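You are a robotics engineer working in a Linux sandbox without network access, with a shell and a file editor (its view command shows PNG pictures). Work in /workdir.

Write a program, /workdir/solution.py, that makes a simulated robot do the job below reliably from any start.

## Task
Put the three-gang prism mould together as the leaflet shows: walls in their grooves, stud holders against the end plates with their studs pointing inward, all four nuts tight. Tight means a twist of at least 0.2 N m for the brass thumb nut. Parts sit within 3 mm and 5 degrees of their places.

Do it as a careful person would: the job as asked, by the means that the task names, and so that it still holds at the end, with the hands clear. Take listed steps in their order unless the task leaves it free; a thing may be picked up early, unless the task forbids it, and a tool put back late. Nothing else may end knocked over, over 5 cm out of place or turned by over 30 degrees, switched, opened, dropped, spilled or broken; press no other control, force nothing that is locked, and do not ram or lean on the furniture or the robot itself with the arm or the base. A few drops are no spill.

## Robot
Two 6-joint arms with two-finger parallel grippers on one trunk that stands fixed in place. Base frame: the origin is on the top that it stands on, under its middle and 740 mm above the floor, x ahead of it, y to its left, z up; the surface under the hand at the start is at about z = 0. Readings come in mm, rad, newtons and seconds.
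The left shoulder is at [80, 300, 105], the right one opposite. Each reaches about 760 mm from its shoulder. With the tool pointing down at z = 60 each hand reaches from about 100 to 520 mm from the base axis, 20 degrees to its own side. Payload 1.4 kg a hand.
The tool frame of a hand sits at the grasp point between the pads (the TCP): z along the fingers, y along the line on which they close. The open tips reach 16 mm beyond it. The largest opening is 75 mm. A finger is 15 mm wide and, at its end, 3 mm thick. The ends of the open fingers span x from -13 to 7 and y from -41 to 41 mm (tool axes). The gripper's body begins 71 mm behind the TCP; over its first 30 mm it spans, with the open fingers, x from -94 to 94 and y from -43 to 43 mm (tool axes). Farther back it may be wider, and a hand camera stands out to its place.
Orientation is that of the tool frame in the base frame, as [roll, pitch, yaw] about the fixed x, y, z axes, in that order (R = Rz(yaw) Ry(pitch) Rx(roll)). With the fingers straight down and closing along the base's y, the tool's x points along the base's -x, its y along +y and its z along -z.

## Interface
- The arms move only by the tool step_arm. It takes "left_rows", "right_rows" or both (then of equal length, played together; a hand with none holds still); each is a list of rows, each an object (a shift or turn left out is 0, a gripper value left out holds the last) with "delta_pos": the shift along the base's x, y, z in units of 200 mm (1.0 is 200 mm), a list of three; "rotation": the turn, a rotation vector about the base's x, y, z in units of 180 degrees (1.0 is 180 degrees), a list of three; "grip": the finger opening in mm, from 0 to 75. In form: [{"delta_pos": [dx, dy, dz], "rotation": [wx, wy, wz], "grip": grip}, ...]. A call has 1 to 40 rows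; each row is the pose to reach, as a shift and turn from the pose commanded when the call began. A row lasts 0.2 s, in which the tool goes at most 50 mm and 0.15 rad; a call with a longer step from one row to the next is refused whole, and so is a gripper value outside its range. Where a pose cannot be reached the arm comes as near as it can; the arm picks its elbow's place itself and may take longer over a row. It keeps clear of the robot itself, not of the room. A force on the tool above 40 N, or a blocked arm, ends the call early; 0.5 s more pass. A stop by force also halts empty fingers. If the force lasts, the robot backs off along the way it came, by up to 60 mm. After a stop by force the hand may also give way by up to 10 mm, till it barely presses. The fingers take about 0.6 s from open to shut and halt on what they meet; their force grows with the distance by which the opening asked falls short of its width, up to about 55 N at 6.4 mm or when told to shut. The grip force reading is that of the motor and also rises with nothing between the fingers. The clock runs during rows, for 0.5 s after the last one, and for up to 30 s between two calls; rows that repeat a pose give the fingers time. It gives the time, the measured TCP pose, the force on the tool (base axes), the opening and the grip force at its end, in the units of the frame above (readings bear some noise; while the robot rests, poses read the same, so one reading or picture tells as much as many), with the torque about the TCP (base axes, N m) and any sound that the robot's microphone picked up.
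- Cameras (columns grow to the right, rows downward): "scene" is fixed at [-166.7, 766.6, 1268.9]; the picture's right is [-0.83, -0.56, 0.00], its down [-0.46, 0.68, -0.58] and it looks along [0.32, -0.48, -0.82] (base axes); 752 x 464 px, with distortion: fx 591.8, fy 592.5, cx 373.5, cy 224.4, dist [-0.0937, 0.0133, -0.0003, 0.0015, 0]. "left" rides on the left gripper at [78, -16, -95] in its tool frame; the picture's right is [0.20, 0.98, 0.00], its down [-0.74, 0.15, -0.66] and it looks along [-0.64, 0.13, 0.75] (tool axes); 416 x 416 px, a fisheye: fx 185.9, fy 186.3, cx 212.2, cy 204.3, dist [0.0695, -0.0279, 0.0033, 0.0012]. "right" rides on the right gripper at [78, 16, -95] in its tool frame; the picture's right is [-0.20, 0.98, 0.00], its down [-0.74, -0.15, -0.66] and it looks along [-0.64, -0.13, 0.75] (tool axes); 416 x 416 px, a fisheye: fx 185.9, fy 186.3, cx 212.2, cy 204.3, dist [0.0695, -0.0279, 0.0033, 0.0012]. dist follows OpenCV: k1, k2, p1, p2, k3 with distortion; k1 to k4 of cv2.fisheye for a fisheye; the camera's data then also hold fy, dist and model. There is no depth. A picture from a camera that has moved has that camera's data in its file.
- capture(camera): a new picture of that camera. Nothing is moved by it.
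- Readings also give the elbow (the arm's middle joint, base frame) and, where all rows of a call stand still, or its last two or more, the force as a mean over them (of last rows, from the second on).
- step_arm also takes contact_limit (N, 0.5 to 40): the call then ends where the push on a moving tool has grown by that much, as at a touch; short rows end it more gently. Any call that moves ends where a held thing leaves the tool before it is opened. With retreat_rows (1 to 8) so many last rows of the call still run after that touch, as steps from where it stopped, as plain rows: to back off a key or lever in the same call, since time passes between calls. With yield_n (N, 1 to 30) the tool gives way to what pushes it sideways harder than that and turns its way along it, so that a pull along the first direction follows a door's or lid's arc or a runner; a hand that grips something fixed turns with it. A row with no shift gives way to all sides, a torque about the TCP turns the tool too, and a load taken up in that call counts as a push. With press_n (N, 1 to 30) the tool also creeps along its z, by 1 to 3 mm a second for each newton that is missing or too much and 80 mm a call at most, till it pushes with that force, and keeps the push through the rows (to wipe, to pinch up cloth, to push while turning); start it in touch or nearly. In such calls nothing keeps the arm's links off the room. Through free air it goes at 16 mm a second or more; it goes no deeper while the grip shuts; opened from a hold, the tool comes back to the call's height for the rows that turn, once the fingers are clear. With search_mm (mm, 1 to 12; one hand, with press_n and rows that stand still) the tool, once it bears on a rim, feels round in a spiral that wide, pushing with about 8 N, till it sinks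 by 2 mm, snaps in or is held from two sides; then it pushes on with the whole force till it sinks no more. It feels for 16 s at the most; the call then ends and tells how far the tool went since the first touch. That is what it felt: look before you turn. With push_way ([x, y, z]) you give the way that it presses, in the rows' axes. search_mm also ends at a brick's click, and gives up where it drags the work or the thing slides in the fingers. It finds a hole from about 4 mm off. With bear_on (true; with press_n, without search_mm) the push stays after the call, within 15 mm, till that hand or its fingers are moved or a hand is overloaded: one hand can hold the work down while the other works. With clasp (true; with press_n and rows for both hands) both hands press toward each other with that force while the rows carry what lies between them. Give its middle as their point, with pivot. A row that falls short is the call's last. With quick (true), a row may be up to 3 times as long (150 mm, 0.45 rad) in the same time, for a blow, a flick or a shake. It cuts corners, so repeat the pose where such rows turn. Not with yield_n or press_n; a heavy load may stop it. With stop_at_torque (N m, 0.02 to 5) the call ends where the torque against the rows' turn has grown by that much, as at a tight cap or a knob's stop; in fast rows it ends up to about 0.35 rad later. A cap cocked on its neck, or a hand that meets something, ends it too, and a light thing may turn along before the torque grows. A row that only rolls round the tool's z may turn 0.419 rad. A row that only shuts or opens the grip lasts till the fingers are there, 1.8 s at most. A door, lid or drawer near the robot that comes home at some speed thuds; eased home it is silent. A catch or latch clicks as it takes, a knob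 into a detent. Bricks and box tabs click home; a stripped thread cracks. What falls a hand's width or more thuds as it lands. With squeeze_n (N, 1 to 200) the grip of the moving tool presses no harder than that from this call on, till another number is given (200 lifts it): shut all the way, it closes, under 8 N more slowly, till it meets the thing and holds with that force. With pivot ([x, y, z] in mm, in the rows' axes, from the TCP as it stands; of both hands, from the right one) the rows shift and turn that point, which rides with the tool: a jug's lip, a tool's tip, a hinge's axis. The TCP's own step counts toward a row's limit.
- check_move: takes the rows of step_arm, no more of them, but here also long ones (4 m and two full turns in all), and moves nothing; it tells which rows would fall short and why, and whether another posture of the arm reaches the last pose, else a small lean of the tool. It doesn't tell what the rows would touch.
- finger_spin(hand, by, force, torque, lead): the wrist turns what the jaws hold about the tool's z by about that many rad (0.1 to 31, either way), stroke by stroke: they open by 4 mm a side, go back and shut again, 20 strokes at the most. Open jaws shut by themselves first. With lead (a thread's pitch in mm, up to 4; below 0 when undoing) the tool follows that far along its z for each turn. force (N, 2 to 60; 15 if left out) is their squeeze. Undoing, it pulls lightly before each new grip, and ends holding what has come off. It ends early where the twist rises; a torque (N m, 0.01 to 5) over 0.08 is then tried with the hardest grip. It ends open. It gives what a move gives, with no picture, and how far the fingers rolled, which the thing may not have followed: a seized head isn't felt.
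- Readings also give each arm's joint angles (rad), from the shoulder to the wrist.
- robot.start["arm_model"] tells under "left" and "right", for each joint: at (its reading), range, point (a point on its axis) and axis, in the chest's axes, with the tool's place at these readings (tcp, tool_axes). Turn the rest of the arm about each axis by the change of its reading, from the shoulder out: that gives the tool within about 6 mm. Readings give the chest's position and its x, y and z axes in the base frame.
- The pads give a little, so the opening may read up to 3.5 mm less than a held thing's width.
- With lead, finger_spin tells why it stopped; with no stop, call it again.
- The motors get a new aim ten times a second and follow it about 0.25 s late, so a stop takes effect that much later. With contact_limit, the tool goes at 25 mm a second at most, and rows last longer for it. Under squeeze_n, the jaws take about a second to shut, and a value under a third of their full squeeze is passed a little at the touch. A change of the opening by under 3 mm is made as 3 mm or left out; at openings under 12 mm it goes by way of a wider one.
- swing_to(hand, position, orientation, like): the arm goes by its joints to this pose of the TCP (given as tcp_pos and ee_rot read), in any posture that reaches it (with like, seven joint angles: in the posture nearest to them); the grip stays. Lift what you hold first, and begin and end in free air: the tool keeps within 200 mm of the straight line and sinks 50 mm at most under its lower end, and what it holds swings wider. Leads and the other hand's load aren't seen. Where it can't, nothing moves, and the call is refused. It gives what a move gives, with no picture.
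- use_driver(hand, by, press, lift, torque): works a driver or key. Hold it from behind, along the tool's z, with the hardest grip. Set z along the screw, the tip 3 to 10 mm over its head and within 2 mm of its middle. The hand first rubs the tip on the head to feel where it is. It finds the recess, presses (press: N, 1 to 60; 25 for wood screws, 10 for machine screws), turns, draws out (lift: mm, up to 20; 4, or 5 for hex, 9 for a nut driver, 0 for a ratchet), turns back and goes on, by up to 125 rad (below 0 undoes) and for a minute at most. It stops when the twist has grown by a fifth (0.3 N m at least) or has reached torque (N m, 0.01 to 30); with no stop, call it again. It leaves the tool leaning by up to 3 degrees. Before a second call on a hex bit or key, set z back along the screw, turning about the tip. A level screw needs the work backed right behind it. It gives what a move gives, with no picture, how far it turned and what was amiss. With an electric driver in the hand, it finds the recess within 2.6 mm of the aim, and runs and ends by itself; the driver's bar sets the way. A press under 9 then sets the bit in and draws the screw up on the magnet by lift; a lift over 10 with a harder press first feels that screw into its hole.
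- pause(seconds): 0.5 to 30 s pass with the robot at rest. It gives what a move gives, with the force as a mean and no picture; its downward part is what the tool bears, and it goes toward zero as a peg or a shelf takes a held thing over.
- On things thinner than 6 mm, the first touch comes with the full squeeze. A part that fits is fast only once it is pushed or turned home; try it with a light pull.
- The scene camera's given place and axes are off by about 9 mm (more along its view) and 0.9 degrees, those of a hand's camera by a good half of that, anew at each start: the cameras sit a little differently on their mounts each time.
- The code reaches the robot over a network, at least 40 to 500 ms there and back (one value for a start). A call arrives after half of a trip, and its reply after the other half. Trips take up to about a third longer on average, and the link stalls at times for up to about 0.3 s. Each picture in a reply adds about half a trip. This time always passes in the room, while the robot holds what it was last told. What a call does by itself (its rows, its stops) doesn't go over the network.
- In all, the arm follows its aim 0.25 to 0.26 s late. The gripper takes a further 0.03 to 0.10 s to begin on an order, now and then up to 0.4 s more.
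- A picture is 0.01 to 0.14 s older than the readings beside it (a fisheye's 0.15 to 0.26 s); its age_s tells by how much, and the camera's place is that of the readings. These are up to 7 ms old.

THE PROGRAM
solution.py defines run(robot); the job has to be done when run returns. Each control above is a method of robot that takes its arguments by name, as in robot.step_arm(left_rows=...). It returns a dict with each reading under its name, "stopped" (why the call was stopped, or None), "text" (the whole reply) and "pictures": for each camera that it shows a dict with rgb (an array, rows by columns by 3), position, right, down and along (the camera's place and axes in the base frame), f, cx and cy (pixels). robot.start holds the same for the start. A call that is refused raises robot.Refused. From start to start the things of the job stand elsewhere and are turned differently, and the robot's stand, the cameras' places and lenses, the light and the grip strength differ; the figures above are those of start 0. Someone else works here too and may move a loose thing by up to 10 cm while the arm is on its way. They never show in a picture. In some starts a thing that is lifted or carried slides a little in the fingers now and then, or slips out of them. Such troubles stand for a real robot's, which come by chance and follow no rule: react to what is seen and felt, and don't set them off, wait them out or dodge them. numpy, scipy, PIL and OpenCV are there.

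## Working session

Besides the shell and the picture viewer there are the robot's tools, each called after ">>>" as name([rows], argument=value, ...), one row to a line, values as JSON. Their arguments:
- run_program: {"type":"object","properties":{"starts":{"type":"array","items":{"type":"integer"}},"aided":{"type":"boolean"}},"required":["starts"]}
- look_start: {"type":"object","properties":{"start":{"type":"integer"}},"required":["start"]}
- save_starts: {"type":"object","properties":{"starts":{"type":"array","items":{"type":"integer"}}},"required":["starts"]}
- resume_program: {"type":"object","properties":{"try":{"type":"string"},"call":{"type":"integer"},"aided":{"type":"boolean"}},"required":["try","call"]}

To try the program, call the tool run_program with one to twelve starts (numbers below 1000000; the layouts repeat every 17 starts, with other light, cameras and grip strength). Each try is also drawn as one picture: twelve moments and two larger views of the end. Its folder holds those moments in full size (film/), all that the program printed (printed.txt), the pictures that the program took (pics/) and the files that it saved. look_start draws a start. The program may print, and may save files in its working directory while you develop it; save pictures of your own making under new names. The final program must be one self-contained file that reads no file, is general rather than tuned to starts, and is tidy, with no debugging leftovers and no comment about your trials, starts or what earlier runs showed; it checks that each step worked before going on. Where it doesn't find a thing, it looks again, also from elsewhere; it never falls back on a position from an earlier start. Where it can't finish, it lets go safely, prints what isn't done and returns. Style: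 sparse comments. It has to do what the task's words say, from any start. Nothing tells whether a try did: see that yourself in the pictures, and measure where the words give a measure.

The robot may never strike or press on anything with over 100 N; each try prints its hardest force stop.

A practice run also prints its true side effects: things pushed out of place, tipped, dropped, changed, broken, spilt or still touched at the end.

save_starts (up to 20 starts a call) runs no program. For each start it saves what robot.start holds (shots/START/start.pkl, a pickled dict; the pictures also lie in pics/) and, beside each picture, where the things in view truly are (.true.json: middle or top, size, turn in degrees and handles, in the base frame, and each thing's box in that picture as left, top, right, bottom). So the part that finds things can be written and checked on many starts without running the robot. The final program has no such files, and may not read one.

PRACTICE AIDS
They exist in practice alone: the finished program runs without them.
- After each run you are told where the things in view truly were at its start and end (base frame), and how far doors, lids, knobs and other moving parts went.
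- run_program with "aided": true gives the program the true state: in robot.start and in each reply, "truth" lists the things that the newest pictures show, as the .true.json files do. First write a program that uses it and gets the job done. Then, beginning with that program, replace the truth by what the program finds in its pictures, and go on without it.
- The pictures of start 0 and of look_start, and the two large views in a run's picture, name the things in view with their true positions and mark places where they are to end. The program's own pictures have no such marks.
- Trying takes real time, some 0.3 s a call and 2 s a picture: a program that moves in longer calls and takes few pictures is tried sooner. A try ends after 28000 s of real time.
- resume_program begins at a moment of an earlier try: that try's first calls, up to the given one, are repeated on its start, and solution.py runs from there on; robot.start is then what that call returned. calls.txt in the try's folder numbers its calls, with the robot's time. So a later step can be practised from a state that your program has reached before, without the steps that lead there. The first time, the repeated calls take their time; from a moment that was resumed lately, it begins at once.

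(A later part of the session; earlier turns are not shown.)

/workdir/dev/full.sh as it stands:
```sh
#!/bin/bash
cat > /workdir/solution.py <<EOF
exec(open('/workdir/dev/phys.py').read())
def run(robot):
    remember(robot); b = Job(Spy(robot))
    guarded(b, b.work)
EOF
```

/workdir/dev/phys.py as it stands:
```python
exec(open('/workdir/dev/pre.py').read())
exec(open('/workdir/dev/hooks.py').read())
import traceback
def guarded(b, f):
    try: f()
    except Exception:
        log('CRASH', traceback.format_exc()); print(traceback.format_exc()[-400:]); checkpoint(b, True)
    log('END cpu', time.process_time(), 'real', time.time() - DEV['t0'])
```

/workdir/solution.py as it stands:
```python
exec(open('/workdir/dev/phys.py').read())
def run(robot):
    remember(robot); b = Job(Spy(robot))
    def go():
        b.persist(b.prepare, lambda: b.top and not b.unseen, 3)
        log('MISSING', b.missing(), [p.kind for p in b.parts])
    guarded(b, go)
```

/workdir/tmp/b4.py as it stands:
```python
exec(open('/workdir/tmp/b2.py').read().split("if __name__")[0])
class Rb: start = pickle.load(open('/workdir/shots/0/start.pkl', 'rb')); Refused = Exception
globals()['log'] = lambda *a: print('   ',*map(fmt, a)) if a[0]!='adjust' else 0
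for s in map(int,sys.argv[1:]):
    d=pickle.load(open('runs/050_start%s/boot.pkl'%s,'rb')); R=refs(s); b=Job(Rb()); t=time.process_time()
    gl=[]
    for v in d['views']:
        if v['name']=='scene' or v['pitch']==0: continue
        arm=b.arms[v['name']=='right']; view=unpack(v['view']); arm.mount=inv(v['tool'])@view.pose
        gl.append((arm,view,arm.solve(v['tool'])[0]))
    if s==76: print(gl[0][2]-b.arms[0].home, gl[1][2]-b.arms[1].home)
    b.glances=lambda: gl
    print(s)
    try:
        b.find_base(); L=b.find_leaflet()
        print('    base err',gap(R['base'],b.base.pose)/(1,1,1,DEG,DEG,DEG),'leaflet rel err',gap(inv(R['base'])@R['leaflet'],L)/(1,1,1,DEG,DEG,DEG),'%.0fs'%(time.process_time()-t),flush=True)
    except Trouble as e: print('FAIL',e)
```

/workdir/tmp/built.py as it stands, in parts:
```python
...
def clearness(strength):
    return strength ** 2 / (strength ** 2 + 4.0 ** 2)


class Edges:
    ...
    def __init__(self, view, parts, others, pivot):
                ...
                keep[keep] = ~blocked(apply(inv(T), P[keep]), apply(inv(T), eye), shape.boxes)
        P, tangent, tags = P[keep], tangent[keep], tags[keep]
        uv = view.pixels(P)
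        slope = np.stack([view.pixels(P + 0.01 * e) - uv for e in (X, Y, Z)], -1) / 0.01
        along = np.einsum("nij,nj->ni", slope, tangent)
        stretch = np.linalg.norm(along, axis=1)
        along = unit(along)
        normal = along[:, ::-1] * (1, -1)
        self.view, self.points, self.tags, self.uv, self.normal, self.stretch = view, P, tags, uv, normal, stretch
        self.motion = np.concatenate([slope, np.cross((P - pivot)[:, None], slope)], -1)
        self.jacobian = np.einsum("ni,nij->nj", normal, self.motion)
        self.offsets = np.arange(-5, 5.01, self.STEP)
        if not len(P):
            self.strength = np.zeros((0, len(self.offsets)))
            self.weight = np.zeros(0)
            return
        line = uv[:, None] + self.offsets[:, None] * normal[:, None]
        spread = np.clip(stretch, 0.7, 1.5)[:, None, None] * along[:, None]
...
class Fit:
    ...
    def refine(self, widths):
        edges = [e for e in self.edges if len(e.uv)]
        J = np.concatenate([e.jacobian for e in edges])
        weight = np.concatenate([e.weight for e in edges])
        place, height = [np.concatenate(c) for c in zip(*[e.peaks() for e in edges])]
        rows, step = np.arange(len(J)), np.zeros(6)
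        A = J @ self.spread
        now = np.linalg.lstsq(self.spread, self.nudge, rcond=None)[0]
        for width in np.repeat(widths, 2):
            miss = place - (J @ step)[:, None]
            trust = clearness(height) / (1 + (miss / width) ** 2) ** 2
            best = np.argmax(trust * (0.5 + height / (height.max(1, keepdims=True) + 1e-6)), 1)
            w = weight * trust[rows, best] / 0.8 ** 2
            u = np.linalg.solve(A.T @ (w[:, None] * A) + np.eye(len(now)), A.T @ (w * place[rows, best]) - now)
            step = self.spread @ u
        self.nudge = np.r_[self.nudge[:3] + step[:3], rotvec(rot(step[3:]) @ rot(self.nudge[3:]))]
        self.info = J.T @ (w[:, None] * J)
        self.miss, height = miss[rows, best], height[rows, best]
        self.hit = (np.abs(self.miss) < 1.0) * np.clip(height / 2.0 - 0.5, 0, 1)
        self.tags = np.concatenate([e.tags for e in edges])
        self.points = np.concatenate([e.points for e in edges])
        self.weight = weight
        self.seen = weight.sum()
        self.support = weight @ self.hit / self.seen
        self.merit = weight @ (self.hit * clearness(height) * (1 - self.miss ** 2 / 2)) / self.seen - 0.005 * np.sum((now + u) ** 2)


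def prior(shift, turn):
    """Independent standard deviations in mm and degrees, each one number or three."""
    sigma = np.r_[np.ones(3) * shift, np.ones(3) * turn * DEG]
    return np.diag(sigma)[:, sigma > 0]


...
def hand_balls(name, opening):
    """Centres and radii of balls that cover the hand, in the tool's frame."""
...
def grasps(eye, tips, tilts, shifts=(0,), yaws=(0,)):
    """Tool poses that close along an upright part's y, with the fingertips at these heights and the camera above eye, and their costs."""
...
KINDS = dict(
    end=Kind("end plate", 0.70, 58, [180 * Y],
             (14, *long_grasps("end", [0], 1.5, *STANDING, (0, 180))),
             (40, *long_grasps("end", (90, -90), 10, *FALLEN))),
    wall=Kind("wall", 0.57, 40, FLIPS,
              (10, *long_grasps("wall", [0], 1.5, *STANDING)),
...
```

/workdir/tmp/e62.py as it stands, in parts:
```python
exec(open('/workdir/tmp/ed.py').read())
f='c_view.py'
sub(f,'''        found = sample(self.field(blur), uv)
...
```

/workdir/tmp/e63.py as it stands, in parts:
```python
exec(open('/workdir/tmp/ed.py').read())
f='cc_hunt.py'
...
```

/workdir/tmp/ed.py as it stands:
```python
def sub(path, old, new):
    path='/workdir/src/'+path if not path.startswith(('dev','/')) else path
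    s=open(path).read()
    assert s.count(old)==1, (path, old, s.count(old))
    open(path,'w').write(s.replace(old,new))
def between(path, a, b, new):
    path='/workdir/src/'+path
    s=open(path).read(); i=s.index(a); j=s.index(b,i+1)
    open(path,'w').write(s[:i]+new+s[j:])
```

```bash
cd /workdir; grep -n "def draw_fit" -A14 dev/*.py; cat > tmp/e64.py <<'E'
exec(open('/workdir/tmp/ed.py').read())
f='c_view.py'
sub(f,'''        self.view, self.points, self.tags, self.uv, self.normal, self.stretch = view, P, tags, uv, normal, stretch
''','''        self.view, self.uv, self.normal, self.stretch = view, uv, normal, stretch
        self.points, self.tags = P, tags  # dbg
''')
between(f,'''        self.miss, height = miss''','''

def prior(''','''        miss, height = miss[rows, best], height[rows, best]
        hit = (np.abs(miss) < 1.0) * np.clip(height / 2.0 - 0.5, 0, 1)
        self.miss, self.hit, self.weight = miss, hit, weight  # dbg
        self.tags, self.points = np.concatenate([e.tags for e in edges]), np.concatenate([e.points for e in edges])  # dbg
        self.seen = weight.sum()
        self.support = weight @ hit / self.seen
        self.merit = weight @ (hit * clearness(height) * (1 - miss ** 2 / 2)) / self.seen - 0.005 * np.sum((now + u) ** 2)
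''')
E
python3 tmp/e64.py; python3 dev/build.py tmp/built.py; python3 tmp/unused.py tmp/built.py; sed -n 592,625p tmp/built.py; grep -n '"top"\|"upright"\|"rod"\|"foot"\|"hole"\|"finger"' tmp/built.py
cat > tmp/k1.py <<'E'
exec(open('/workdir/dev/phys.py').read())
import hashlib
print([hashlib.md5(np.concatenate([K.grasps.ravel(),K.costs,K.widths,K.seating,K.turns.ravel(),[K.mass,K.depth]]).tobytes()).hexdigest()[:8] for K in KINDS.values()],hashlib.md5(hand_balls('left',20).tobytes()).hexdigest()[:8])
E
python3 tmp/k1.py; SRC=/workdir/tmp/src_051 python3 tmp/k1.py; python3 tmp/b4.py 76
```

```text
dev/viz.py:6:def draw_fit(im,f,S,k=0,r=1):
dev/viz.py-7-    if not f.seen: return
dev/viz.py-8-    n=[len(e.uv) for e in f.edges]; a=sum(n[:k]); e=f.edges[k]; h=f.hit[a:a+n[k]]
dev/viz.py-9-    dots(im,e.uv[h>.5],S,(0,255,0),r); dots(im,e.uv[h<=.5],S,(0,0,255),r)
dev/viz.py-10-def draw_parts(im,view,parts,S,col=(0,255,255),others=(),r=1):
dev/viz.py-11-    if parts: dots(im,Edges(view,parts,others,np.zeros(3)).uv,S,col,r)
dev/viz.py-12-def label(im,t,y=14): cv2.putText(im,str(t),(2,y),0,.45,(0,255,255),1,cv2.LINE_AA); return im
dev/viz.py-13-def tile(ims,cols,out):
dev/viz.py-14-    h=max(i.shape[0] for i in ims); w=max(i.shape[1] for i in ims)
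dev/viz.py-15-    W=np.zeros((h*((len(ims)+cols-1)//cols),w*min(cols,len(ims)),3),np.uint8)
dev/viz.py-16-    for k,i in enumerate(ims): W[k//cols*h:k//cols*h+i.shape[0],k%cols*w:k%cols*w+i.shape[1]]=i
dev/viz.py-17-    cv2.imwrite(out,W)
dev/viz.py-18-KIND={'studded base plate':'base','grooved end plate':'end','mould wall':'wall','brass stud holder':'holder','blue clamp bar':'bar','brass thumb nut':'nut'}
dev/viz.py-19-def truth_parts(things):
dev/viz.py-20-    out=[]
attrs never read []
defs never used ['__init__']
globals never used []
undefined []
        centre = frame(self.pivot)
        return nudged(centre, self.nudge) @ inv(centre) @ T

    def refine(self, widths):
        edges = [e for e in self.edges if len(e.uv)]
        J = np.concatenate([e.jacobian for e in edges])
        weight = np.concatenate([e.weight for e in edges])
        place, height = [np.concatenate(c) for c in zip(*[e.peaks() for e in edges])]
        rows, step = np.arange(len(J)), np.zeros(6)
        A = J @ self.spread
        now = np.linalg.lstsq(self.spread, self.nudge, rcond=None)[0]
        for width in np.repeat(widths, 2):
            miss = place - (J @ step)[:, None]
            trust = clearness(height) / (1 + (miss / width) ** 2) ** 2
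            best = np.argmax(trust * (0.5 + height / (height.max(1, keepdims=True) + 1e-6)), 1)
            w = weight * trust[rows, best] / 0.8 ** 2
            u = np.linalg.solve(A.T @ (w[:, None] * A) + np.eye(len(now)), A.T @ (w * place[rows, best]) - now)
            step = self.spread @ u
        self.nudge = np.r_[self.nudge[:3] + step[:3], rotvec(rot(step[3:]) @ rot(self.nudge[3:]))]
        self.info = J.T @ (w[:, None] * J)
        miss, height = miss[rows, best], height[rows, best]
        hit = (np.abs(miss) < 1.0) * np.clip(height / 2.0 - 0.5, 0, 1)
        self.seen = weight.sum()
        self.support = weight @ hit / self.seen
        self.merit = weight @ (hit * clearness(height) * (1 - miss ** 2 / 2)) / self.seen - 0.005 * np.sum((now + u) ** 2)


def prior(shift, turn):
    """Independent standard deviations in mm and degrees, each one number or three."""
    sigma = np.r_[np.ones(3) * shift, np.ones(3) * turn * DEG]
    return np.diag(sigma)[:, sigma > 0]


def about(spread, pivot, other):
207:        bevel = 0.15 * (face + other) * (tag != "finger")
223:            self.edge(a + high * Z, b + high * Z, Z, sides[i], "top")
224:            self.edge(a + low * Z, b + low * Z, -Z, sides[i], "foot")
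226:                self.edge(a + low * Z, a + high * Z, sides[i - 1], sides[i], "upright")
235:    def rod(self, a, b, radius, tag="rod"):
243:        weights = self.weights * np.clip(facing / 0.3, 0, 1) * np.where(self.tags == "foot", 0.6, 1)
284:        end.ring(np.array((x, 0, HEIGHT)), 3.3, Z, "hole", outward=False)
285:        bar.ring(np.array((x, 0, BAR)), 3.3, Z, "hole", outward=False)
296:    nut.ring(16 * Z, 13, Z, "top")
297:    nut.ring(5.3 * Z, 13, -Z, "foot")
298:    nut.ring(16 * Z, 2.9, Z, "hole", outward=False)
299:    nut.rod(6 * Z, 15 * Z, 13, "upright")
352:            shape.edge(a, b, X, X, "finger")
505:        spread[tags == "hole"] *= 0.5
['c257c62c', 'fa1cdc6b', '3dbdd30d', 'e00e5d65', '4e083e53'] f9bd3967
['c257c62c', 'fa1cdc6b', '3dbdd30d', 'e00e5d65', '4e083e53'] f9bd3967
[ 1.18  0.01  0.   -0.35 -0.   -0.  ] [ 1.19 -0.01 -0.   -0.35  0.01  0.  ]
76
    base [(0.74, 371.0, 82.0, -95), (0.84, 389.0, 85.0, 86), (0.71, 371.0, 80.0, -95), (0.82, 388.0, 83.0, 86)]
    leaflet [(0.89, 592.0, 153.0, 136.0), (0.89, 592.0, 153.0, 136.0), (0.89, 592.0, 154.0, 136.0), (0.87, 594.0, 154.0, 135.0), (0.4, 718.0, 186.0, 135.0), (0.3, 680.0, 180.0, 133.0), (0.3, 581.0, 14.0, 137.0), (0.28, 595.0, 315.0, 134.0), (0.24, 755.0, 36.0, 137.0), (0.23, 699.0, 152.0, 132.0), (0.21, 553.0, 64.0, 132.0)]
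    base err [ 4.95 -0.51  0.    0.    0.   -0.52] leaflet rel err [-1.13  0.64  0.5  -0.03 -0.17  0.54] 10s
```

```bash
cd /workdir; for f in runs/*/log.txt; do grep -A1 -E "TROUBLE.*(held thing left|has left the fingers)" $f | grep -v "^--" | paste - - | sed "s#^#${f%/log.txt} #" | sed -E 's/stopped in row [0-9]+ //; s/; the commanded pose is now the measured one//' | cut -c1-200; done; echo; grep -l "END cpu" runs/*/log.txt | wc -l
```

```text
runs/032_start39 [282 572s] TROUBLE (left hand): the held thing left the tool	[282 572s] CHECKPOINT 282
runs/032_start40 [668 1123s] TROUBLE (right hand): the held thing left the tool	[668 1123s] CHECKPOINT 668
runs/033_start42 [385 750s] TROUBLE (right hand): the held thing left the tool	[385 750s] CHECKPOINT 385
runs/033_start43 [223 534s] TROUBLE (left hand): the held thing left the tool	[223 534s] CHECKPOINT 223
runs/033_start45 [312 626s] TROUBLE (right hand): the held thing left the tool	[312 626s] CHECKPOINT 312
runs/033_start45 [734 1392s] TROUBLE (left hand): the held thing left the tool	[734 1392s] CHECKPOINT 734
runs/033_start46 [1517 2600s] TROUBLE (right hand): the held thing left the tool	[1517 2600s] CHECKPOINT 1517
runs/033_start48 [305 618s] TROUBLE (right hand): the held thing left the tool	[305 618s] CHECKPOINT 305
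runs/033_start48 [458 876s] TROUBLE (right hand): the held thing left the tool	[458 876s] CHECKPOINT 458
runs/033_start48 [536 1005s] TROUBLE (right hand): the held thing left the tool	[536 1005s] CHECKPOINT 536
runs/033_start49 [145 359s] TROUBLE (left hand): the held thing left the tool	[145 359s] CHECKPOINT 145
runs/033_start49 [623 1246s] TROUBLE (right hand): the held thing left the tool	[623 1246s] CHECKPOINT 623
runs/036_start51 [631 1309s] TROUBLE (right hand): the held thing left the tool	[631 1309s] CHECKPOINT 631
runs/036_start54 [136 270s] TROUBLE (left hand): the held thing left the tool	[136 270s] CHECKPOINT 136
runs/036_start54 [152 296s] TROUBLE (right hand): the held thing left the tool	[152 296s] CHECKPOINT 152
runs/036_start54 [358 630s] TROUBLE (right hand): the held thing left the tool	[358 630s] CHECKPOINT 358
runs/036_start54 [484 821s] TROUBLE (right hand): the held thing left the tool	[484 821s] CHECKPOINT 484
runs/036_start59 [183 344s] TROUBLE (left hand): the held thing left the tool	[183 344s] CHECKPOINT 183
runs/036_start59 [308 548s] TROUBLE (left hand): the held thing left the tool	[308 548s] CHECKPOINT 308
runs/043_start74 [124 326s] TROUBLE (right hand): the held thing left the tool	[124 326s] CHECKPOINT 124
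runs/043_start74 [226 522s] TROUBLE (right hand): the held thing left the tool	[226 522s] CHECKPOINT 226
runs/043_start75 [883 1869s] TROUBLE (left hand): the held thing left the tool	[883 1869s] CHECKPOINT 883
runs/049_start79 [576 1179s] TROUBLE (right hand): the held thing left the tool	[576 1179s] CHECKPOINT 576

83
```

```bash
cd /workdir; for f in runs/03[2-9]*/log.txt runs/04*/log.txt; do awk -v F=${f%/log.txt} '/\] PLAN /{k=$4} /\] TIGHTEN/{k="tighten"} /TROUBLE.*(held thing left|has left the fingers)/{print F, $1, k}' $f; done; cat runs/049_start79/calls.txt | sed -n 570,580p | cut -c1-200; ls runs/049_start79
```

```text
runs/032_start39 [282 wall
runs/032_start40 [668 holder
runs/033_start42 [385 holder
runs/033_start43 [223 wall
runs/033_start45 [312 holder
runs/033_start45 [734 nut
runs/033_start46 [1517 bar
runs/033_start48 [305 holder
runs/033_start48 [458 holder
runs/033_start48 [536 holder
runs/033_start49 [145 end
runs/033_start49 [623 bar
runs/036_start51 [631 bar
runs/036_start54 [136 end
runs/036_start54 [152 end
runs/036_start54 [358 wall
runs/036_start54 [484 holder
runs/036_start59 [183 wall
runs/036_start59 [308 holder
runs/043_start74 [124 end
runs/043_start74 [226 wall
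runs/043_start75 [883 tighten
runs/049_start79 [576 bar
570 1165.3 s capture
571 1167.0 s step_arm
572 1169.7 s step_arm
573 1170.1 s capture
574 1172.7 s step_arm
575 1178.1 s step_arm
576 1179.2 s swing_to
577 1181.1 s step_arm
578 1187.3 s step_arm
579 1187.7 s capture
580 1191.1 s step_arm
calls.txt
ckpt
dbg
film
film.png
log.txt
pics
printed.txt
solution.py
```

```bash
cd /workdir; rm -rf tmp/src_052; cp -r src tmp/src_052; bash dev/full.sh; cat solution.py
```

```text
exec(open('/workdir/dev/phys.py').read())
def run(robot):
    remember(robot); b = Job(Spy(robot))
    guarded(b, b.work)
```

>>> run_program(starts=[88,89,90,91,92,93,94,95,96,97,98,99])

```text
start 88: the program ran to its end; ended at 4763 s after 2024 calls; force stops 0; side effects: none; picture: runs/052_start88/film.png
truly, at the start (base frame, mm): studded base plate middle [385.0, -78.0, 34.0], turned -84.0 degrees; grooved end plate middle [397.0, 420.0, 20.0], turned 52.0 degrees; grooved end plate middle [231.0, 317.0, 20.0], turned 84.0 degrees; mould wall middle [217.0, 189.0, 20.0], turned -82.0 degrees; mould wall middle [288.0, 167.0, 20.0], turned -108.0 degrees; mould wall middle [361.0, 164.0, 20.0], turned -85.0 degrees; mould wall middle [531.0, 253.0, 20.0], turned -120.0 degrees; brass stud holder middle [304.0, -280.0, 28.0], turned -88.0 degrees; brass stud holder middle [306.0, -340.0, 28.0], turned -88.0 degrees; brass stud holder middle [307.0, -400.0, 28.0], turned -88.0 degrees; brass stud holder middle [376.0, -263.0, 28.0], turned 92.0 degrees; brass stud holder middle [377.0, -323.0, 28.0], turned 92.0 degrees; brass stud holder middle [435.0, -348.0, 12.0], turned 160.0 degrees; blue clamp bar middle [443.0, -501.0, 5.0], turned -92.0 degrees; blue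 clamp bar middle [182.0, -573.0, 5.0], turned 7.0 degrees; brass thumb nut middle [137.0, -57.0, 8.0], turned -148.0 degrees
truly, at the end (base frame, mm): studded base plate middle [386.0, -79.0, 34.0], turned -84.0 degrees; grooved end plate middle [375.0, 15.0, 30.0], turned 96.0 degrees; grooved end plate middle [396.0, -174.0, 30.0], turned -84.0 degrees; mould wall middle [461.0, -71.0, 30.0], turned -84.0 degrees; mould wall middle [411.0, -76.0, 30.0], turned -84.0 degrees; mould wall middle [361.0, -81.0, 30.0], turned -84.0 degrees; mould wall middle [311.0, -87.0, 30.0], turned 96.0 degrees; brass stud holder middle [427.0, 2.0, 30.0], turned -84.0 degrees; brass stud holder middle [377.0, -3.0, 30.0], turned -84.0 degrees; brass stud holder middle [327.0, -9.0, 30.0], turned -84.0 degrees; brass stud holder middle [445.0, -149.0, 30.0], turned 96.0 degrees; brass stud holder middle [344.0, -160.0, 30.0], turned 96.0 degrees; brass stud holder middle [395.0, -154.0, 30.0], turned 96.0 degrees; blue clamp bar middle [397.0, -173.0, 55.0], turned -83.0 degrees; blue clamp bar middle [376.0, 15.0, 55.0], turned 96.0 degrees; brass thumb nut middle [326.0, 10.0, 68.0], turned -64.0 degrees
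The mould is not finished: the fingers missed a thumb nut.
Not in place and tight: 2 x thumb nut

start 89: the program ran to its end; ended at 1867 s after 1025 calls; force stops 0; side effects: none; picture: runs/052_start89/film.png
truly, at the start (base frame, mm): studded base plate middle [323.0, -59.0, 34.0], turned -88.0 degrees; grooved end plate middle [267.0, 428.0, 20.0], turned -44.0 degrees; grooved end plate middle [248.0, 313.0, 20.0], turned 88.0 degrees; mould wall middle [190.0, 152.0, 20.0], turned -85.0 degrees; mould wall middle [274.0, 177.0, 20.0], turned -86.0 degrees; mould wall middle [318.0, 183.0, 20.0], turned -88.0 degrees; mould wall middle [403.0, 184.0, 20.0], turned -80.0 degrees; brass stud holder middle [315.0, -251.0, 28.0], turned -114.0 degrees; brass stud holder middle [291.0, -306.0, 28.0], turned -114.0 degrees; brass stud holder middle [267.0, -360.0, 28.0], turned -114.0 degrees; brass stud holder middle [387.0, -266.0, 28.0], turned 66.0 degrees; brass stud holder middle [363.0, -321.0, 28.0], turned 66.0 degrees; brass stud holder middle [338.0, -376.0, 28.0], turned 66.0 degrees; blue clamp bar middle [234.0, -616.0, 5.0], turned 103.0 degrees; blue clamp bar middle [155.0, -490.0, 5.0], turned -108.0 degrees; brass thumb nut middle [96.0, 75.0, 8.0], turned -20.0 degrees
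truly, at the end (base frame, mm): studded base plate middle [323.0, -59.0, 34.0], turned -88.0 degrees; grooved end plate middle [327.0, -154.0, 30.0], turned -88.0 degrees; grooved end plate middle [320.0, 35.0, 30.0], turned 92.0 degrees; mould wall middle [399.0, -57.0, 30.0], turned -88.0 degrees; mould wall middle [348.0, -59.0, 30.0], turned -88.0 degrees; mould wall middle [298.0, -60.0, 30.0], turned -88.0 degrees; mould wall middle [248.0, -62.0, 30.0], turned -88.0 degrees; brass stud holder middle [270.0, 15.0, 30.0], turned -88.0 degrees; brass stud holder middle [321.0, 17.0, 30.0], turned -88.0 degrees; brass stud holder middle [276.0, -138.0, 30.0], turned 92.0 degrees; brass stud holder middle [326.0, -136.0, 30.0], turned 92.0 degrees; brass stud holder middle [376.0, -134.0, 30.0], turned 92.0 degrees; blue clamp bar middle [326.0, -155.0, 55.0], turned 92.0 degrees; blue clamp bar middle [320.0, 35.0, 55.0], turned -87.0 degrees; brass thumb nut middle [270.0, 34.0, 68.0], turned 47.0 degrees; brass thumb nut middle [370.0, 38.0, 68.0], turned 94.0 degrees
The mould is put together and its four nuts are tight.

start 90: the program ran to its end; ended at 2144 s after 1165 calls; force stops 0; side effects: none; picture: runs/052_start90/film.png
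truly, at the start (base frame, mm): studded base plate middle [366.0, -35.0, 34.0], turned -89.0 degrees; grooved end plate middle [298.0, 498.0, 20.0], turned 120.0 degrees; grooved end plate middle [415.0, 410.0, 20.0], turned 88.0 degrees; mould wall middle [187.0, 226.0, 20.0], turned -102.0 degrees; mould wall middle [297.0, 248.0, 20.0], turned -101.0 degrees; mould wall middle [370.0, 248.0, 20.0], turned -95.0 degrees; mould wall middle [466.0, 208.0, 20.0], turned -103.0 degrees; brass stud holder middle [311.0, -225.0, 28.0], turned -94.0 degrees; brass stud holder middle [307.0, -285.0, 28.0], turned -94.0 degrees; brass stud holder middle [303.0, -344.0, 28.0], turned -94.0 degrees; brass stud holder middle [384.0, -215.0, 28.0], turned 86.0 degrees; brass stud holder middle [380.0, -275.0, 28.0], turned 86.0 degrees; brass stud holder middle [410.0, -345.0, 20.0], turned 162.0 degrees; blue clamp bar middle [253.0, -431.0, 5.0], turned 96.0 degrees; blue clamp bar middle [275.0, -538.0, 5.0], turned -125.0 degrees; brass thumb nut middle [266.0, 122.0, 8.0], turned 89.0 degrees
truly, at the end (base frame, mm): studded base plate middle [366.0, -35.0, 34.0], turned -89.0 degrees; grooved end plate middle [364.0, 60.0, 30.0], turned 91.0 degrees; grooved end plate middle [367.0, -130.0, 30.0], turned -89.0 degrees; mould wall middle [291.0, -36.0, 30.0], turned -89.0 degrees; mould wall middle [391.0, -35.0, 30.0], turned -89.0 degrees; mould wall middle [441.0, -34.0, 30.0], turned -89.0 degrees; mould wall middle [341.0, -36.0, 30.0], turned 91.0 degrees; brass stud holder middle [315.0, 40.0, 30.0], turned -89.0 degrees; brass stud holder middle [368.0, -111.0, 30.0], turned 91.0 degrees; brass stud holder middle [417.0, -111.0, 30.0], turned 91.0 degrees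; brass stud holder middle [316.0, -112.0, 30.0], turned 91.0 degrees; blue clamp bar middle [368.0, -130.0, 55.0], turned 90.0 degrees; blue clamp bar middle [365.0, 60.0, 55.0], turned -88.0 degrees; brass thumb nut middle [314.0, 59.0, 68.0], turned -133.0 degrees; brass thumb nut middle [414.0, 61.0, 68.0], turned 24.0 degrees; brass thumb nut middle [317.0, -131.0, 68.0], turned 12.0 degrees
The mould is put together and its four nuts are tight.

start 91: the program ran to its end; ended at 2167 s after 1100 calls; force stops 0; side effects: none; picture: runs/052_start91/film.png
truly, at the start (base frame, mm): studded base plate middle [386.0, -104.0, 34.0], turned -93.0 degrees; grooved end plate middle [445.0, 369.0, 20.0], turned -120.0 degrees; grooved end plate middle [240.0, 296.0, 20.0], turned 73.0 degrees; mould wall middle [224.0, 118.0, 20.0], turned 107.0 degrees; mould wall middle [314.0, 138.0, 20.0], turned -85.0 degrees; mould wall middle [354.0, 158.0, 20.0], turned -94.0 degrees; mould wall middle [527.0, 148.0, 20.0], turned 29.0 degrees; brass stud holder middle [325.0, -323.0, 28.0], turned -104.0 degrees; brass stud holder middle [310.0, -382.0, 28.0], turned -104.0 degrees; brass stud holder middle [295.0, -440.0, 28.0], turned -104.0 degrees; brass stud holder middle [398.0, -327.0, 28.0], turned 76.0 degrees; brass stud holder middle [383.0, -385.0, 28.0], turned 76.0 degrees; brass stud holder middle [368.0, -443.0, 28.0], turned 76.0 degrees; blue clamp bar middle [320.0, -557.0, 5.0], turned 105.0 degrees; blue clamp bar middle [337.0, -644.0, 5.0], turned 93.0 degrees; brass thumb nut middle [198.0, 0.0, 8.0], turned 5.0 degrees
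truly, at the end (base frame, mm): studded base plate middle [386.0, -104.0, 34.0], turned -93.0 degrees; grooved end plate middle [381.0, -199.0, 30.0], turned -93.0 degrees; mould wall middle [461.0, -108.0, 30.0], turned 87.0 degrees; mould wall middle [411.0, -106.0, 30.0], turned 87.0 degrees; mould wall middle [361.0, -103.0, 30.0], turned 87.0 degrees; mould wall middle [311.0, -101.0, 30.0], turned -93.0 degrees; brass stud holder middle [390.0, -28.0, 30.0], turned -93.0 degrees; brass stud holder middle [439.0, -31.0, 30.0], turned -93.0 degrees; brass stud holder middle [340.0, -26.0, 30.0], turned -92.0 degrees; brass stud holder middle [382.0, -181.0, 30.0], turned 87.0 degrees; brass stud holder middle [432.0, -183.0, 30.0], turned 87.0 degrees; brass stud holder middle [332.0, -178.0, 30.0], turned 87.0 degrees; blue clamp bar middle [391.0, -10.0, 55.0], turned 87.0 degrees; blue clamp bar middle [380.0, -199.0, 55.0], turned 87.0 degrees; brass thumb nut middle [441.0, -12.0, 68.0], turned -53.0 degrees; brass thumb nut middle [341.0, -7.0, 68.0], turned -147.0 degrees
The mould is put together and its four nuts are tight.

start 92: the program ran to its end; ended at 2398 s after 1260 calls; force stops 0; side effects: none; picture: runs/052_start92/film.png
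truly, at the start (base frame, mm): studded base plate middle [387.0, -43.0, 34.0], turned -96.0 degrees; grooved end plate middle [421.0, 497.0, 20.0], turned 110.0 degrees; grooved end plate middle [269.0, 420.0, 20.0], turned 87.0 degrees; mould wall middle [247.0, 289.0, 20.0], turned -95.0 degrees; mould wall middle [331.0, 253.0, 20.0], turned -91.0 degrees; mould wall middle [374.0, 249.0, 20.0], turned -86.0 degrees; mould wall middle [466.0, 271.0, 20.0], turned 101.0 degrees; brass stud holder middle [197.0, -184.0, 20.0], turned 104.0 degrees; brass stud holder middle [252.0, -339.0, 28.0], turned -87.0 degrees; brass stud holder middle [255.0, -399.0, 28.0], turned -87.0 degrees; brass stud holder middle [320.0, -261.0, 28.0], turned 93.0 degrees; brass stud holder middle [323.0, -321.0, 28.0], turned 93.0 degrees; brass stud holder middle [326.0, -381.0, 28.0], turned 93.0 degrees; blue clamp bar middle [434.0, -468.0, 5.0], turned -28.0 degrees; blue clamp bar middle [247.0, -518.0, 5.0], turned -65.0 degrees; brass thumb nut middle [142.0, 173.0, 8.0], turned 120.0 degrees
truly, at the end (base frame, mm): studded base plate middle [387.0, -43.0, 34.0], turned -96.0 degrees; grooved end plate middle [377.0, -137.0, 30.0], turned -96.0 degrees; grooved end plate middle [397.0, 51.0, 30.0], turned 84.0 degrees; mould wall middle [362.0, -41.0, 30.0], turned 84.0 degrees; mould wall middle [412.0, -46.0, 30.0], turned -96.0 degrees; mould wall middle [462.0, -51.0, 30.0], turned -96.0 degrees; mould wall middle [312.0, -36.0, 30.0], turned 84.0 degrees; brass stud holder middle [379.0, -119.0, 30.0], turned 84.0 degrees; brass stud holder middle [345.0, 37.0, 30.0], turned -96.0 degrees; brass stud holder middle [395.0, 32.0, 30.0], turned -96.0 degrees;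 brass stud holder middle [330.0, -114.0, 30.0], turned 84.0 degrees; brass stud holder middle [446.0, 27.0, 30.0], turned -96.0 degrees; brass stud holder middle [429.0, -124.0, 30.0], turned 84.0 degrees; blue clamp bar middle [378.0, -138.0, 55.0], turned 84.0 degrees; blue clamp bar middle [397.0, 51.0, 55.0], turned -95.0 degrees; brass thumb nut middle [427.0, -143.0, 68.0], turned 116.0 degrees
The mould is put together and its four nuts are tight.

start 93: the program ran to its end; ended at 2344 s after 1228 calls; force stops 0; side effects: none; picture: runs/052_start93/film.png
truly, at the start (base frame, mm): studded base plate middle [383.0, 91.0, 34.0], turned -93.0 degrees; grooved end plate middle [322.0, 568.0, 20.0], turned -109.0 degrees; grooved end plate middle [258.0, 482.0, 20.0], turned 71.0 degrees; mould wall middle [225.0, 271.0, 20.0], turned -106.0 degrees; mould wall middle [308.0, 332.0, 20.0], turned -91.0 degrees; mould wall middle [372.0, 332.0, 20.0], turned -75.0 degrees; mould wall middle [488.0, 482.0, 20.0], turned -48.0 degrees; brass stud holder middle [236.0, -183.0, 28.0], turned -83.0 degrees; brass stud holder middle [243.0, -243.0, 28.0], turned -83.0 degrees; brass stud holder middle [250.0, -302.0, 28.0], turned -83.0 degrees; brass stud holder middle [306.0, -160.0, 28.0], turned 97.0 degrees; brass stud holder middle [313.0, -219.0, 28.0], turned 97.0 degrees; brass stud holder middle [320.0, -279.0, 28.0], turned 97.0 degrees; blue clamp bar middle [326.0, -476.0, 5.0], turned 85.0 degrees; blue clamp bar middle [390.0, -381.0, 5.0], turned -89.0 degrees; brass thumb nut middle [163.0, 158.0, 8.0], turned 21.0 degrees
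truly, at the end (base frame, mm): studded base plate middle [383.0, 91.0, 34.0], turned -93.0 degrees; grooved end plate middle [379.0, -3.0, 30.0], turned -93.0 degrees; grooved end plate middle [388.0, 186.0, 30.0], turned 88.0 degrees; mould wall middle [358.0, 93.0, 30.0], turned 88.0 degrees; mould wall middle [458.0, 88.0, 30.0], turned -93.0 degrees; mould wall middle [409.0, 91.0, 30.0], turned 88.0 degrees; mould wall middle [308.0, 95.0, 30.0], turned 88.0 degrees; brass stud holder middle [430.0, 13.0, 30.0], turned 87.0 degrees; brass stud holder middle [330.0, 19.0, 30.0], turned 87.0 degrees; brass stud holder middle [380.0, 16.0, 30.0], turned 87.0 degrees; brass stud holder middle [337.0, 169.0, 30.0], turned -92.0 degrees; brass stud holder middle [437.0, 165.0, 30.0], turned -93.0 degrees; brass stud holder middle [386.0, 167.0, 30.0], turned -92.0 degrees; blue clamp bar middle [388.0, 187.0, 55.0], turned 88.0 degrees; blue clamp bar middle [379.0, -4.0, 55.0], turned -92.0 degrees; brass thumb nut middle [437.0, 184.0, 68.0], turned 88.0 degrees
The mould is put together and its four nuts are tight.

start 94: the program ran to its end; ended at 2072 s after 1137 calls; force stops 0; side effects: none; picture: runs/052_start94/film.png
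truly, at the start (base frame, mm): studded base plate middle [328.0, -38.0, 34.0], turned -79.0 degrees; grooved end plate middle [164.0, 449.0, 20.0], turned -107.0 degrees; grooved end plate middle [356.0, 400.0, 20.0], turned 87.0 degrees; mould wall middle [146.0, 207.0, 20.0], turned -96.0 degrees; mould wall middle [229.0, 221.0, 20.0], turned -88.0 degrees; mould wall middle [338.0, 258.0, 20.0], turned -58.0 degrees; mould wall middle [445.0, 238.0, 20.0], turned -93.0 degrees; brass stud holder middle [246.0, -250.0, 28.0], turned -84.0 degrees; brass stud holder middle [252.0, -310.0, 28.0], turned -84.0 degrees; brass stud holder middle [258.0, -370.0, 28.0], turned -84.0 degrees; brass stud holder middle [316.0, -228.0, 28.0], turned 96.0 degrees; brass stud holder middle [322.0, -288.0, 28.0], turned 96.0 degrees; brass stud holder middle [328.0, -348.0, 28.0], turned 96.0 degrees; blue clamp bar middle [465.0, -439.0, 5.0], turned 112.0 degrees; blue clamp bar middle [264.0, -490.0, 5.0], turned 106.0 degrees; brass thumb nut middle [38.0, 138.0, 8.0], turned -66.0 degrees
truly, at the end (base frame, mm): studded base plate middle [328.0, -38.0, 34.0], turned -79.0 degrees; grooved end plate middle [346.0, -131.0, 30.0], turned -79.0 degrees; grooved end plate middle [310.0, 55.0, 30.0], turned 101.0 degrees; mould wall middle [254.0, -52.0, 30.0], turned 101.0 degrees; mould wall middle [353.0, -33.0, 30.0], turned -79.0 degrees; mould wall middle [402.0, -24.0, 30.0], turned -79.0 degrees; mould wall middle [303.0, -43.0, 30.0], turned -79.0 degrees; brass stud holder middle [294.0, -122.0, 30.0], turned 101.0 degrees; brass stud holder middle [264.0, 27.0, 30.0], turned -79.0 degrees; brass stud holder middle [314.0, 37.0, 30.0], turned -79.0 degrees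; brass stud holder middle [392.0, -103.0, 30.0], turned 101.0 degrees; brass stud holder middle [343.0, -113.0, 30.0], turned 101.0 degrees; blue clamp bar middle [346.0, -131.0, 55.0], turned 101.0 degrees; blue clamp bar middle [311.0, 56.0, 55.0], turned 102.0 degrees; brass thumb nut middle [261.0, 46.0, 68.0], turned 93.0 degrees; brass thumb nut middle [395.0, -122.0, 68.0], turned -38.0 degrees
The mould is put together and its four nuts are tight.

start 95: the program ran to its end; ended at 2335 s after 1078 calls; force stops 0; side effects: none; picture: runs/052_start95/film.png
truly, at the start (base frame, mm): studded base plate middle [354.0, -44.0, 34.0], turned -82.0 degrees; grooved end plate middle [215.0, 496.0, 20.0], turned -50.0 degrees; grooved end plate middle [357.0, 394.0, 20.0], turned 84.0 degrees; mould wall middle [261.0, 224.0, 20.0], turned -100.0 degrees; mould wall middle [304.0, 206.0, 20.0], turned -90.0 degrees; mould wall middle [335.0, 260.0, 20.0], turned -88.0 degrees; mould wall middle [454.0, 291.0, 20.0], turned -141.0 degrees; brass stud holder middle [267.0, -243.0, 28.0], turned -91.0 degrees; brass stud holder middle [266.0, -303.0, 28.0], turned -91.0 degrees; brass stud holder middle [266.0, -363.0, 28.0], turned -91.0 degrees; brass stud holder middle [339.0, -229.0, 28.0], turned 89.0 degrees; brass stud holder middle [339.0, -289.0, 28.0], turned 89.0 degrees; brass stud holder middle [477.0, -378.0, 20.0], turned -44.0 degrees; blue clamp bar middle [177.0, -440.0, 5.0], turned -89.0 degrees; blue clamp bar middle [367.0, -514.0, 5.0], turned 39.0 degrees; brass thumb nut middle [128.0, 48.0, 8.0], turned 168.0 degrees
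truly, at the end (base frame, mm): studded base plate middle [354.0, -43.0, 34.0], turned -82.0 degrees; grooved end plate middle [367.0, -137.0, 30.0], turned -82.0 degrees; grooved end plate middle [340.0, 50.0, 30.0], turned 98.0 degrees; mould wall middle [378.0, -40.0, 30.0], turned -82.0 degrees; mould wall middle [329.0, -47.0, 30.0], turned -82.0 degrees; mould wall middle [279.0, -54.0, 30.0], turned -82.0 degrees; mould wall middle [428.0, -33.0, 30.0], turned 98.0 degrees; brass stud holder middle [294.0, 25.0, 30.0], turned -82.0 degrees; brass stud holder middle [364.0, -119.0, 30.0], turned 98.0 degrees; brass stud holder middle [415.0, -112.0, 30.0], turned 98.0 degrees; brass stud holder middle [315.0, -126.0, 30.0], turned 98.0 degrees; blue clamp bar middle [367.0, -138.0, 55.0], turned -82.0 degrees; blue clamp bar middle [341.0, 50.0, 55.0], turned 99.0 degrees; brass thumb nut middle [389.0, 58.0, 68.0], turned -94.0 degrees; brass thumb nut middle [290.0, 43.0, 68.0], turned -16.0 degrees; brass thumb nut middle [417.0, -130.0, 68.0], turned -84.0 degrees
The mould is put together and its four nuts are tight.

start 96: the program ran to its end; ended at 2161 s after 1124 calls; force stops 0; side effects: none; picture: runs/052_start96/film.png
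truly, at the start (base frame, mm): studded base plate middle [399.0, -50.0, 34.0], turned -93.0 degrees; grooved end plate middle [155.0, 475.0, 20.0], turned 120.0 degrees; grooved end plate middle [344.0, 411.0, 20.0], turned 72.0 degrees; mould wall middle [247.0, 160.0, 20.0], turned -89.0 degrees; mould wall middle [304.0, 224.0, 20.0], turned -95.0 degrees; mould wall middle [356.0, 232.0, 20.0], turned 84.0 degrees; mould wall middle [405.0, 225.0, 20.0], turned -86.0 degrees; brass stud holder middle [269.0, -234.0, 28.0], turned -93.0 degrees; brass stud holder middle [266.0, -294.0, 28.0], turned -93.0 degrees; brass stud holder middle [263.0, -353.0, 28.0], turned -93.0 degrees; brass stud holder middle [342.0, -222.0, 28.0], turned 87.0 degrees; brass stud holder middle [339.0, -282.0, 28.0], turned 87.0 degrees; brass stud holder middle [336.0, -342.0, 28.0], turned 87.0 degrees; blue clamp bar middle [198.0, -532.0, 5.0], turned 170.0 degrees; blue clamp bar middle [468.0, -459.0, 5.0], turned 124.0 degrees; brass thumb nut middle [95.0, -10.0, 8.0], turned -70.0 degrees
truly, at the end (base frame, mm): studded base plate middle [400.0, -50.0, 34.0], turned -93.0 degrees; grooved end plate middle [395.0, -145.0, 30.0], turned -93.0 degrees; grooved end plate middle [405.0, 44.0, 30.0], turned 87.0 degrees; mould wall middle [475.0, -55.0, 30.0], turned -93.0 degrees; mould wall middle [375.0, -49.0, 30.0], turned -93.0 degrees; mould wall middle [425.0, -52.0, 30.0], turned -93.0 degrees; mould wall middle [325.0, -46.0, 30.0], turned -93.0 degrees; brass stud holder middle [454.0, 23.0, 30.0], turned -93.0 degrees; brass stud holder middle [404.0, 26.0, 30.0], turned -93.0 degrees; brass stud holder middle [355.0, 29.0, 30.0], turned -93.0 degrees; brass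 stud holder middle [346.0, -123.0, 30.0], turned 87.0 degrees; brass stud holder middle [445.0, -129.0, 30.0], turned 87.0 degrees; brass stud holder middle [396.0, -126.0, 30.0], turned 87.0 degrees; blue clamp bar middle [405.0, 45.0, 55.0], turned -93.0 degrees; blue clamp bar middle [395.0, -145.0, 55.0], turned 87.0 degrees; brass thumb nut middle [445.0, -147.0, 68.0], turned -77.0 degrees
The mould is put together and its four nuts are tight.

start 97: the program ran to its end; ended at 2307 s after 1287 calls; force stops 0; side effects: none; picture: runs/052_start97/film.png
truly, at the start (base frame, mm): studded base plate middle [399.0, -29.0, 34.0], turned -90.0 degrees; grooved end plate middle [263.0, 463.0, 20.0], turned 73.0 degrees; grooved end plate middle [248.0, 401.0, 20.0], turned 91.0 degrees; mould wall middle [221.0, 121.0, 20.0], turned -102.0 degrees; mould wall middle [297.0, 205.0, 20.0], turned -74.0 degrees; mould wall middle [376.0, 207.0, 20.0], turned -81.0 degrees; mould wall middle [491.0, 263.0, 20.0], turned 97.0 degrees; brass stud holder middle [306.0, -194.0, 24.0], turned -5.0 degrees; brass stud holder middle [304.0, -307.0, 28.0], turned -96.0 degrees; brass stud holder middle [297.0, -366.0, 28.0], turned -96.0 degrees; brass stud holder middle [423.0, -205.0, 20.0], turned 149.0 degrees; brass stud holder middle [377.0, -300.0, 28.0], turned 84.0 degrees; brass stud holder middle [415.0, -363.0, 24.0], turned 87.0 degrees; blue clamp bar middle [258.0, -534.0, 5.0], turned -125.0 degrees; blue clamp bar middle [224.0, -288.0, 5.0], turned -176.0 degrees; brass thumb nut middle [77.0, 23.0, 8.0], turned 45.0 degrees
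truly, at the end (base frame, mm): studded base plate middle [399.0, -29.0, 34.0], turned -90.0 degrees; grooved end plate middle [399.0, -124.0, 30.0], turned -90.0 degrees; grooved end plate middle [400.0, 65.0, 30.0], turned 90.0 degrees; mould wall middle [475.0, -30.0, 30.0], turned -90.0 degrees; mould wall middle [424.0, -29.0, 30.0], turned -90.0 degrees; mould wall middle [374.0, -29.0, 30.0], turned -90.0 degrees; mould wall middle [324.0, -29.0, 30.0], turned 90.0 degrees; brass stud holder middle [348.0, -105.0, 30.0], turned 90.0 degrees; brass stud holder middle [400.0, 47.0, 30.0], turned -90.0 degrees; brass stud holder middle [349.0, 47.0, 30.0], turned -90.0 degrees; brass stud holder middle [399.0, -105.0, 30.0], turned 90.0 degrees; brass stud holder middle [450.0, 46.0, 30.0], turned -90.0 degrees; brass stud holder middle [449.0, -106.0, 30.0], turned 90.0 degrees; blue clamp bar middle [400.0, 66.0, 55.0], turned -90.0 degrees; blue clamp bar middle [399.0, -124.0, 55.0], turned -90.0 degrees; brass thumb nut middle [448.0, -124.0, 68.0], turned -39.0 degrees
The mould is put together and its four nuts are tight.

start 98: the program ran to its end; ended at 2373 s after 1102 calls; force stops 0; side effects: none; picture: runs/052_start98/film.png
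truly, at the start (base frame, mm): studded base plate middle [349.0, -23.0, 34.0], turned -88.0 degrees; grooved end plate middle [318.0, 466.0, 20.0], turned -67.0 degrees; grooved end plate middle [388.0, 395.0, 20.0], turned 95.0 degrees; mould wall middle [243.0, 212.0, 20.0], turned -95.0 degrees; mould wall middle [387.0, 245.0, 20.0], turned -88.0 degrees; mould wall middle [326.0, 250.0, 20.0], turned -102.0 degrees; mould wall middle [506.0, 307.0, 20.0], turned 21.0 degrees; brass stud holder middle [276.0, -214.0, 28.0], turned -118.0 degrees; brass stud holder middle [248.0, -268.0, 28.0], turned -118.0 degrees; brass stud holder middle [220.0, -321.0, 28.0], turned -118.0 degrees; brass stud holder middle [347.0, -235.0, 28.0], turned 62.0 degrees; brass stud holder middle [319.0, -288.0, 28.0], turned 62.0 degrees; brass stud holder middle [291.0, -341.0, 28.0], turned 62.0 degrees; blue clamp bar middle [300.0, -429.0, 5.0], turned 88.0 degrees; blue clamp bar middle [284.0, -551.0, 5.0], turned 127.0 degrees; brass thumb nut middle [88.0, 117.0, 8.0], turned 102.0 degrees
truly, at the end (base frame, mm): studded base plate middle [349.0, -23.0, 34.0], turned -88.0 degrees; grooved end plate middle [352.0, -118.0, 30.0], turned -89.0 degrees; grooved end plate middle [347.0, 72.0, 30.0], turned 91.0 degrees; mould wall middle [374.0, -23.0, 30.0], turned -89.0 degrees; mould wall middle [274.0, -25.0, 30.0], turned -89.0 degrees; mould wall middle [324.0, -24.0, 30.0], turned 91.0 degrees; mould wall middle [424.0, -22.0, 30.0], turned -89.0 degrees; brass stud holder middle [348.0, 53.0, 30.0], turned -89.0 degrees; brass stud holder middle [297.0, 52.0, 30.0], turned -89.0 degrees; brass stud holder middle [301.0, -101.0, 30.0], turned 91.0 degrees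; brass stud holder middle [351.0, -100.0, 30.0], turned 91.0 degrees; brass stud holder middle [401.0, -98.0, 30.0], turned 92.0 degrees; blue clamp bar middle [347.0, 72.0, 55.0], turned 92.0 degrees; blue clamp bar middle [351.0, -118.0, 55.0], turned -88.0 degrees; brass thumb nut middle [402.0, -116.0, 68.0], turned 78.0 degrees; brass thumb nut middle [296.0, 70.0, 68.0], turned -5.0 degrees
The mould is put together and its four nuts are tight.

start 99: the program ran to its end; ended at 2364 s after 1105 calls; force stops 0; side effects: none; picture: runs/052_start99/film.png
truly, at the start (base frame, mm): studded base plate middle [341.0, -90.0, 34.0], turned -90.0 degrees; grooved end plate middle [272.0, 408.0, 20.0], turned 121.0 degrees; grooved end plate middle [281.0, 316.0, 20.0], turned 96.0 degrees; mould wall middle [115.0, 62.0, 20.0], turned -115.0 degrees; mould wall middle [265.0, 193.0, 20.0], turned -81.0 degrees; mould wall middle [323.0, 154.0, 20.0], turned -98.0 degrees; mould wall middle [508.0, 280.0, 20.0], turned -139.0 degrees; brass stud holder middle [252.0, -286.0, 28.0], turned -91.0 degrees; brass stud holder middle [252.0, -346.0, 28.0], turned -91.0 degrees; brass stud holder middle [167.0, -400.0, 20.0], turned 130.0 degrees; brass stud holder middle [324.0, -272.0, 28.0], turned 89.0 degrees; brass stud holder middle [435.0, -285.0, 20.0], turned -64.0 degrees; brass stud holder middle [444.0, -437.0, 20.0], turned -179.0 degrees; blue clamp bar middle [438.0, -524.0, 5.0], turned -86.0 degrees; blue clamp bar middle [346.0, -625.0, 5.0], turned -124.0 degrees; brass thumb nut middle [192.0, 53.0, 8.0], turned -91.0 degrees
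truly, at the end (base frame, mm): studded base plate middle [341.0, -90.0, 34.0], turned -90.0 degrees; grooved end plate middle [341.0, 5.0, 30.0], turned 90.0 degrees; grooved end plate middle [342.0, -185.0, 30.0], turned -90.0 degrees; mould wall middle [266.0, -90.0, 30.0], turned 90.0 degrees; mould wall middle [366.0, -90.0, 30.0], turned 90.0 degrees; mould wall middle [416.0, -90.0, 30.0], turned 90.0 degrees; mould wall middle [316.0, -90.0, 30.0], turned 90.0 degrees; brass stud holder middle [291.0, -14.0, 30.0], turned -90.0 degrees; brass stud holder middle [291.0, -167.0, 30.0], turned 90.0 degrees; brass stud holder middle [341.0, -166.0, 30.0], turned 90.0 degrees; brass stud holder middle [391.0, -166.0, 30.0], turned 90.0 degrees; brass stud holder middle [341.0, -14.0, 30.0], turned -90.0 degrees; blue clamp bar middle [341.0, 5.0, 55.0], turned -89.0 degrees; blue clamp bar middle [341.0, -185.0, 55.0], turned -90.0 degrees; brass thumb nut middle [391.0, -184.0, 68.0], turned 43.0 degrees; brass thumb nut middle [290.0, 5.0, 68.0], turned 28.0 degrees
The mould is put together and its four nuts are tight.
```

```bash
cd /workdir; for d in runs/052_*; do echo "== $d $(tail -1 $d/log.txt)"; grep -E "TROUBLE|SET UP|LOST|MOVED|TOWED|CRASH" $d/log.txt | cut -c1-170; done
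```

```text
== runs/052_start88 [2024 4762s] END cpu 372.88 real 8694.77
[380 845s] TROUBLE stopped in row 4 (right hand): the held thing left the tool; the commanded pose is now the measured one
[380 845s] LOST wall [195.92  20.99  85.72]
[581 1226s] LOST holder [ 401.04 -331.03    8.  ]
[590 1247s] LOST holder [ 397.19 -331.5     8.  ]
[780 1756s] LOST holder [ 396.39 -329.76    8.  ]
[780 1756s] TROUBLE the stud holder is not where it was
[1014 2286s] TROUBLE stopped in row 5 (left hand): the held thing left the tool; the commanded pose is now the measured one
[1014 2286s] LOST nut [259.92 -16.29 111.12]
[1185 2672s] TROUBLE stopped in row 1 (right hand): the held thing left the tool; the commanded pose is now the measured one
[1185 2672s] LOST nut [ 261.57 -205.74   81.6 ]
[1263 2846s] TROUBLE a thumb nut does not catch its thread
[1351 3038s] TROUBLE a thumb nut does not catch its thread
[1434 3221s] TROUBLE a thumb nut does not catch its thread
[1519 3407s] TROUBLE a thumb nut does not catch its thread
[1675 3815s] TROUBLE a thumb nut does not get tight
[1781 4113s] TROUBLE a thumb nut does not get tight
[1795 4141s] TROUBLE the fingers missed a thumb nut
[1899 4429s] TROUBLE a thumb nut does not get tight
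[2003 4718s] TROUBLE a thumb nut does not get tight
[2017 4746s] TROUBLE the fingers missed a thumb nut
== runs/052_start89 [1025 1867s] END cpu 166.38 real 3407.92
[570 978s] LOST bar [ 241.78 -618.26    0.  ]
== runs/052_start90 [1165 2144s] END cpu 182.22 real 3997.49
[441 784s] SET UP [-84. -50.] [ inf 1.92]
[541 976s] TROUBLE the stud holder does not go in
[788 1434s] TROUBLE stopped in row 1 (left hand): the held thing left the tool; the commanded pose is now the measured one
== runs/052_start91 [1100 2167s] END cpu 177.62 real 4181.45
== runs/052_start92 [1260 2398s] END cpu 214.29 real 4221.27
[342 659s] LOST holder [230.24 -60.85   0.  ]
[347 668s] LOST holder [273.99  -3.36   3.8 ]
[445 840s] TROUBLE there is no room to turn a stud holder over its bay
== runs/052_start93 [1228 2344s] END cpu 216.50 real 4161.61
== runs/052_start94 [1137 2072s] END cpu 201.07 real 3705.99
[350 660s] TROUBLE stopped in row 7 (left hand): the held thing left the tool; the commanded pose is now the measured one
[350 660s] LOST holder [201.34 -61.29  24.81]
[360 676s] LOST holder [201.17 -64.97   0.  ]
[360 676s] TROUBLE the stud holder is not where it was
== runs/052_start95 [1078 2335s] END cpu 178.77 real 4216.90
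== runs/052_start96 [1124 2160s] END cpu 175.99 real 3956.49
== runs/052_start97 [1287 2307s] END cpu 220.53 real 4118.98
[191 388s] TROUBLE a place is out of the right arm's reach
[223 436s] TROUBLE a place is out of the right arm's reach
[694 1191s] TROUBLE the place for the clamp bar is not free
[998 1770s] LOST nut [224.46 -74.99   0.  ]
== runs/052_start98 [1102 2372s] END cpu 188.59 real 4228.50
[613 1280s] SET UP [84. -0.] [2.06 3.8 ]
[630 1314s] SET UP [84. 50.] [1.94 2.61]
== runs/052_start99 [1105 2364s] END cpu 177.29 real 4272.97
```

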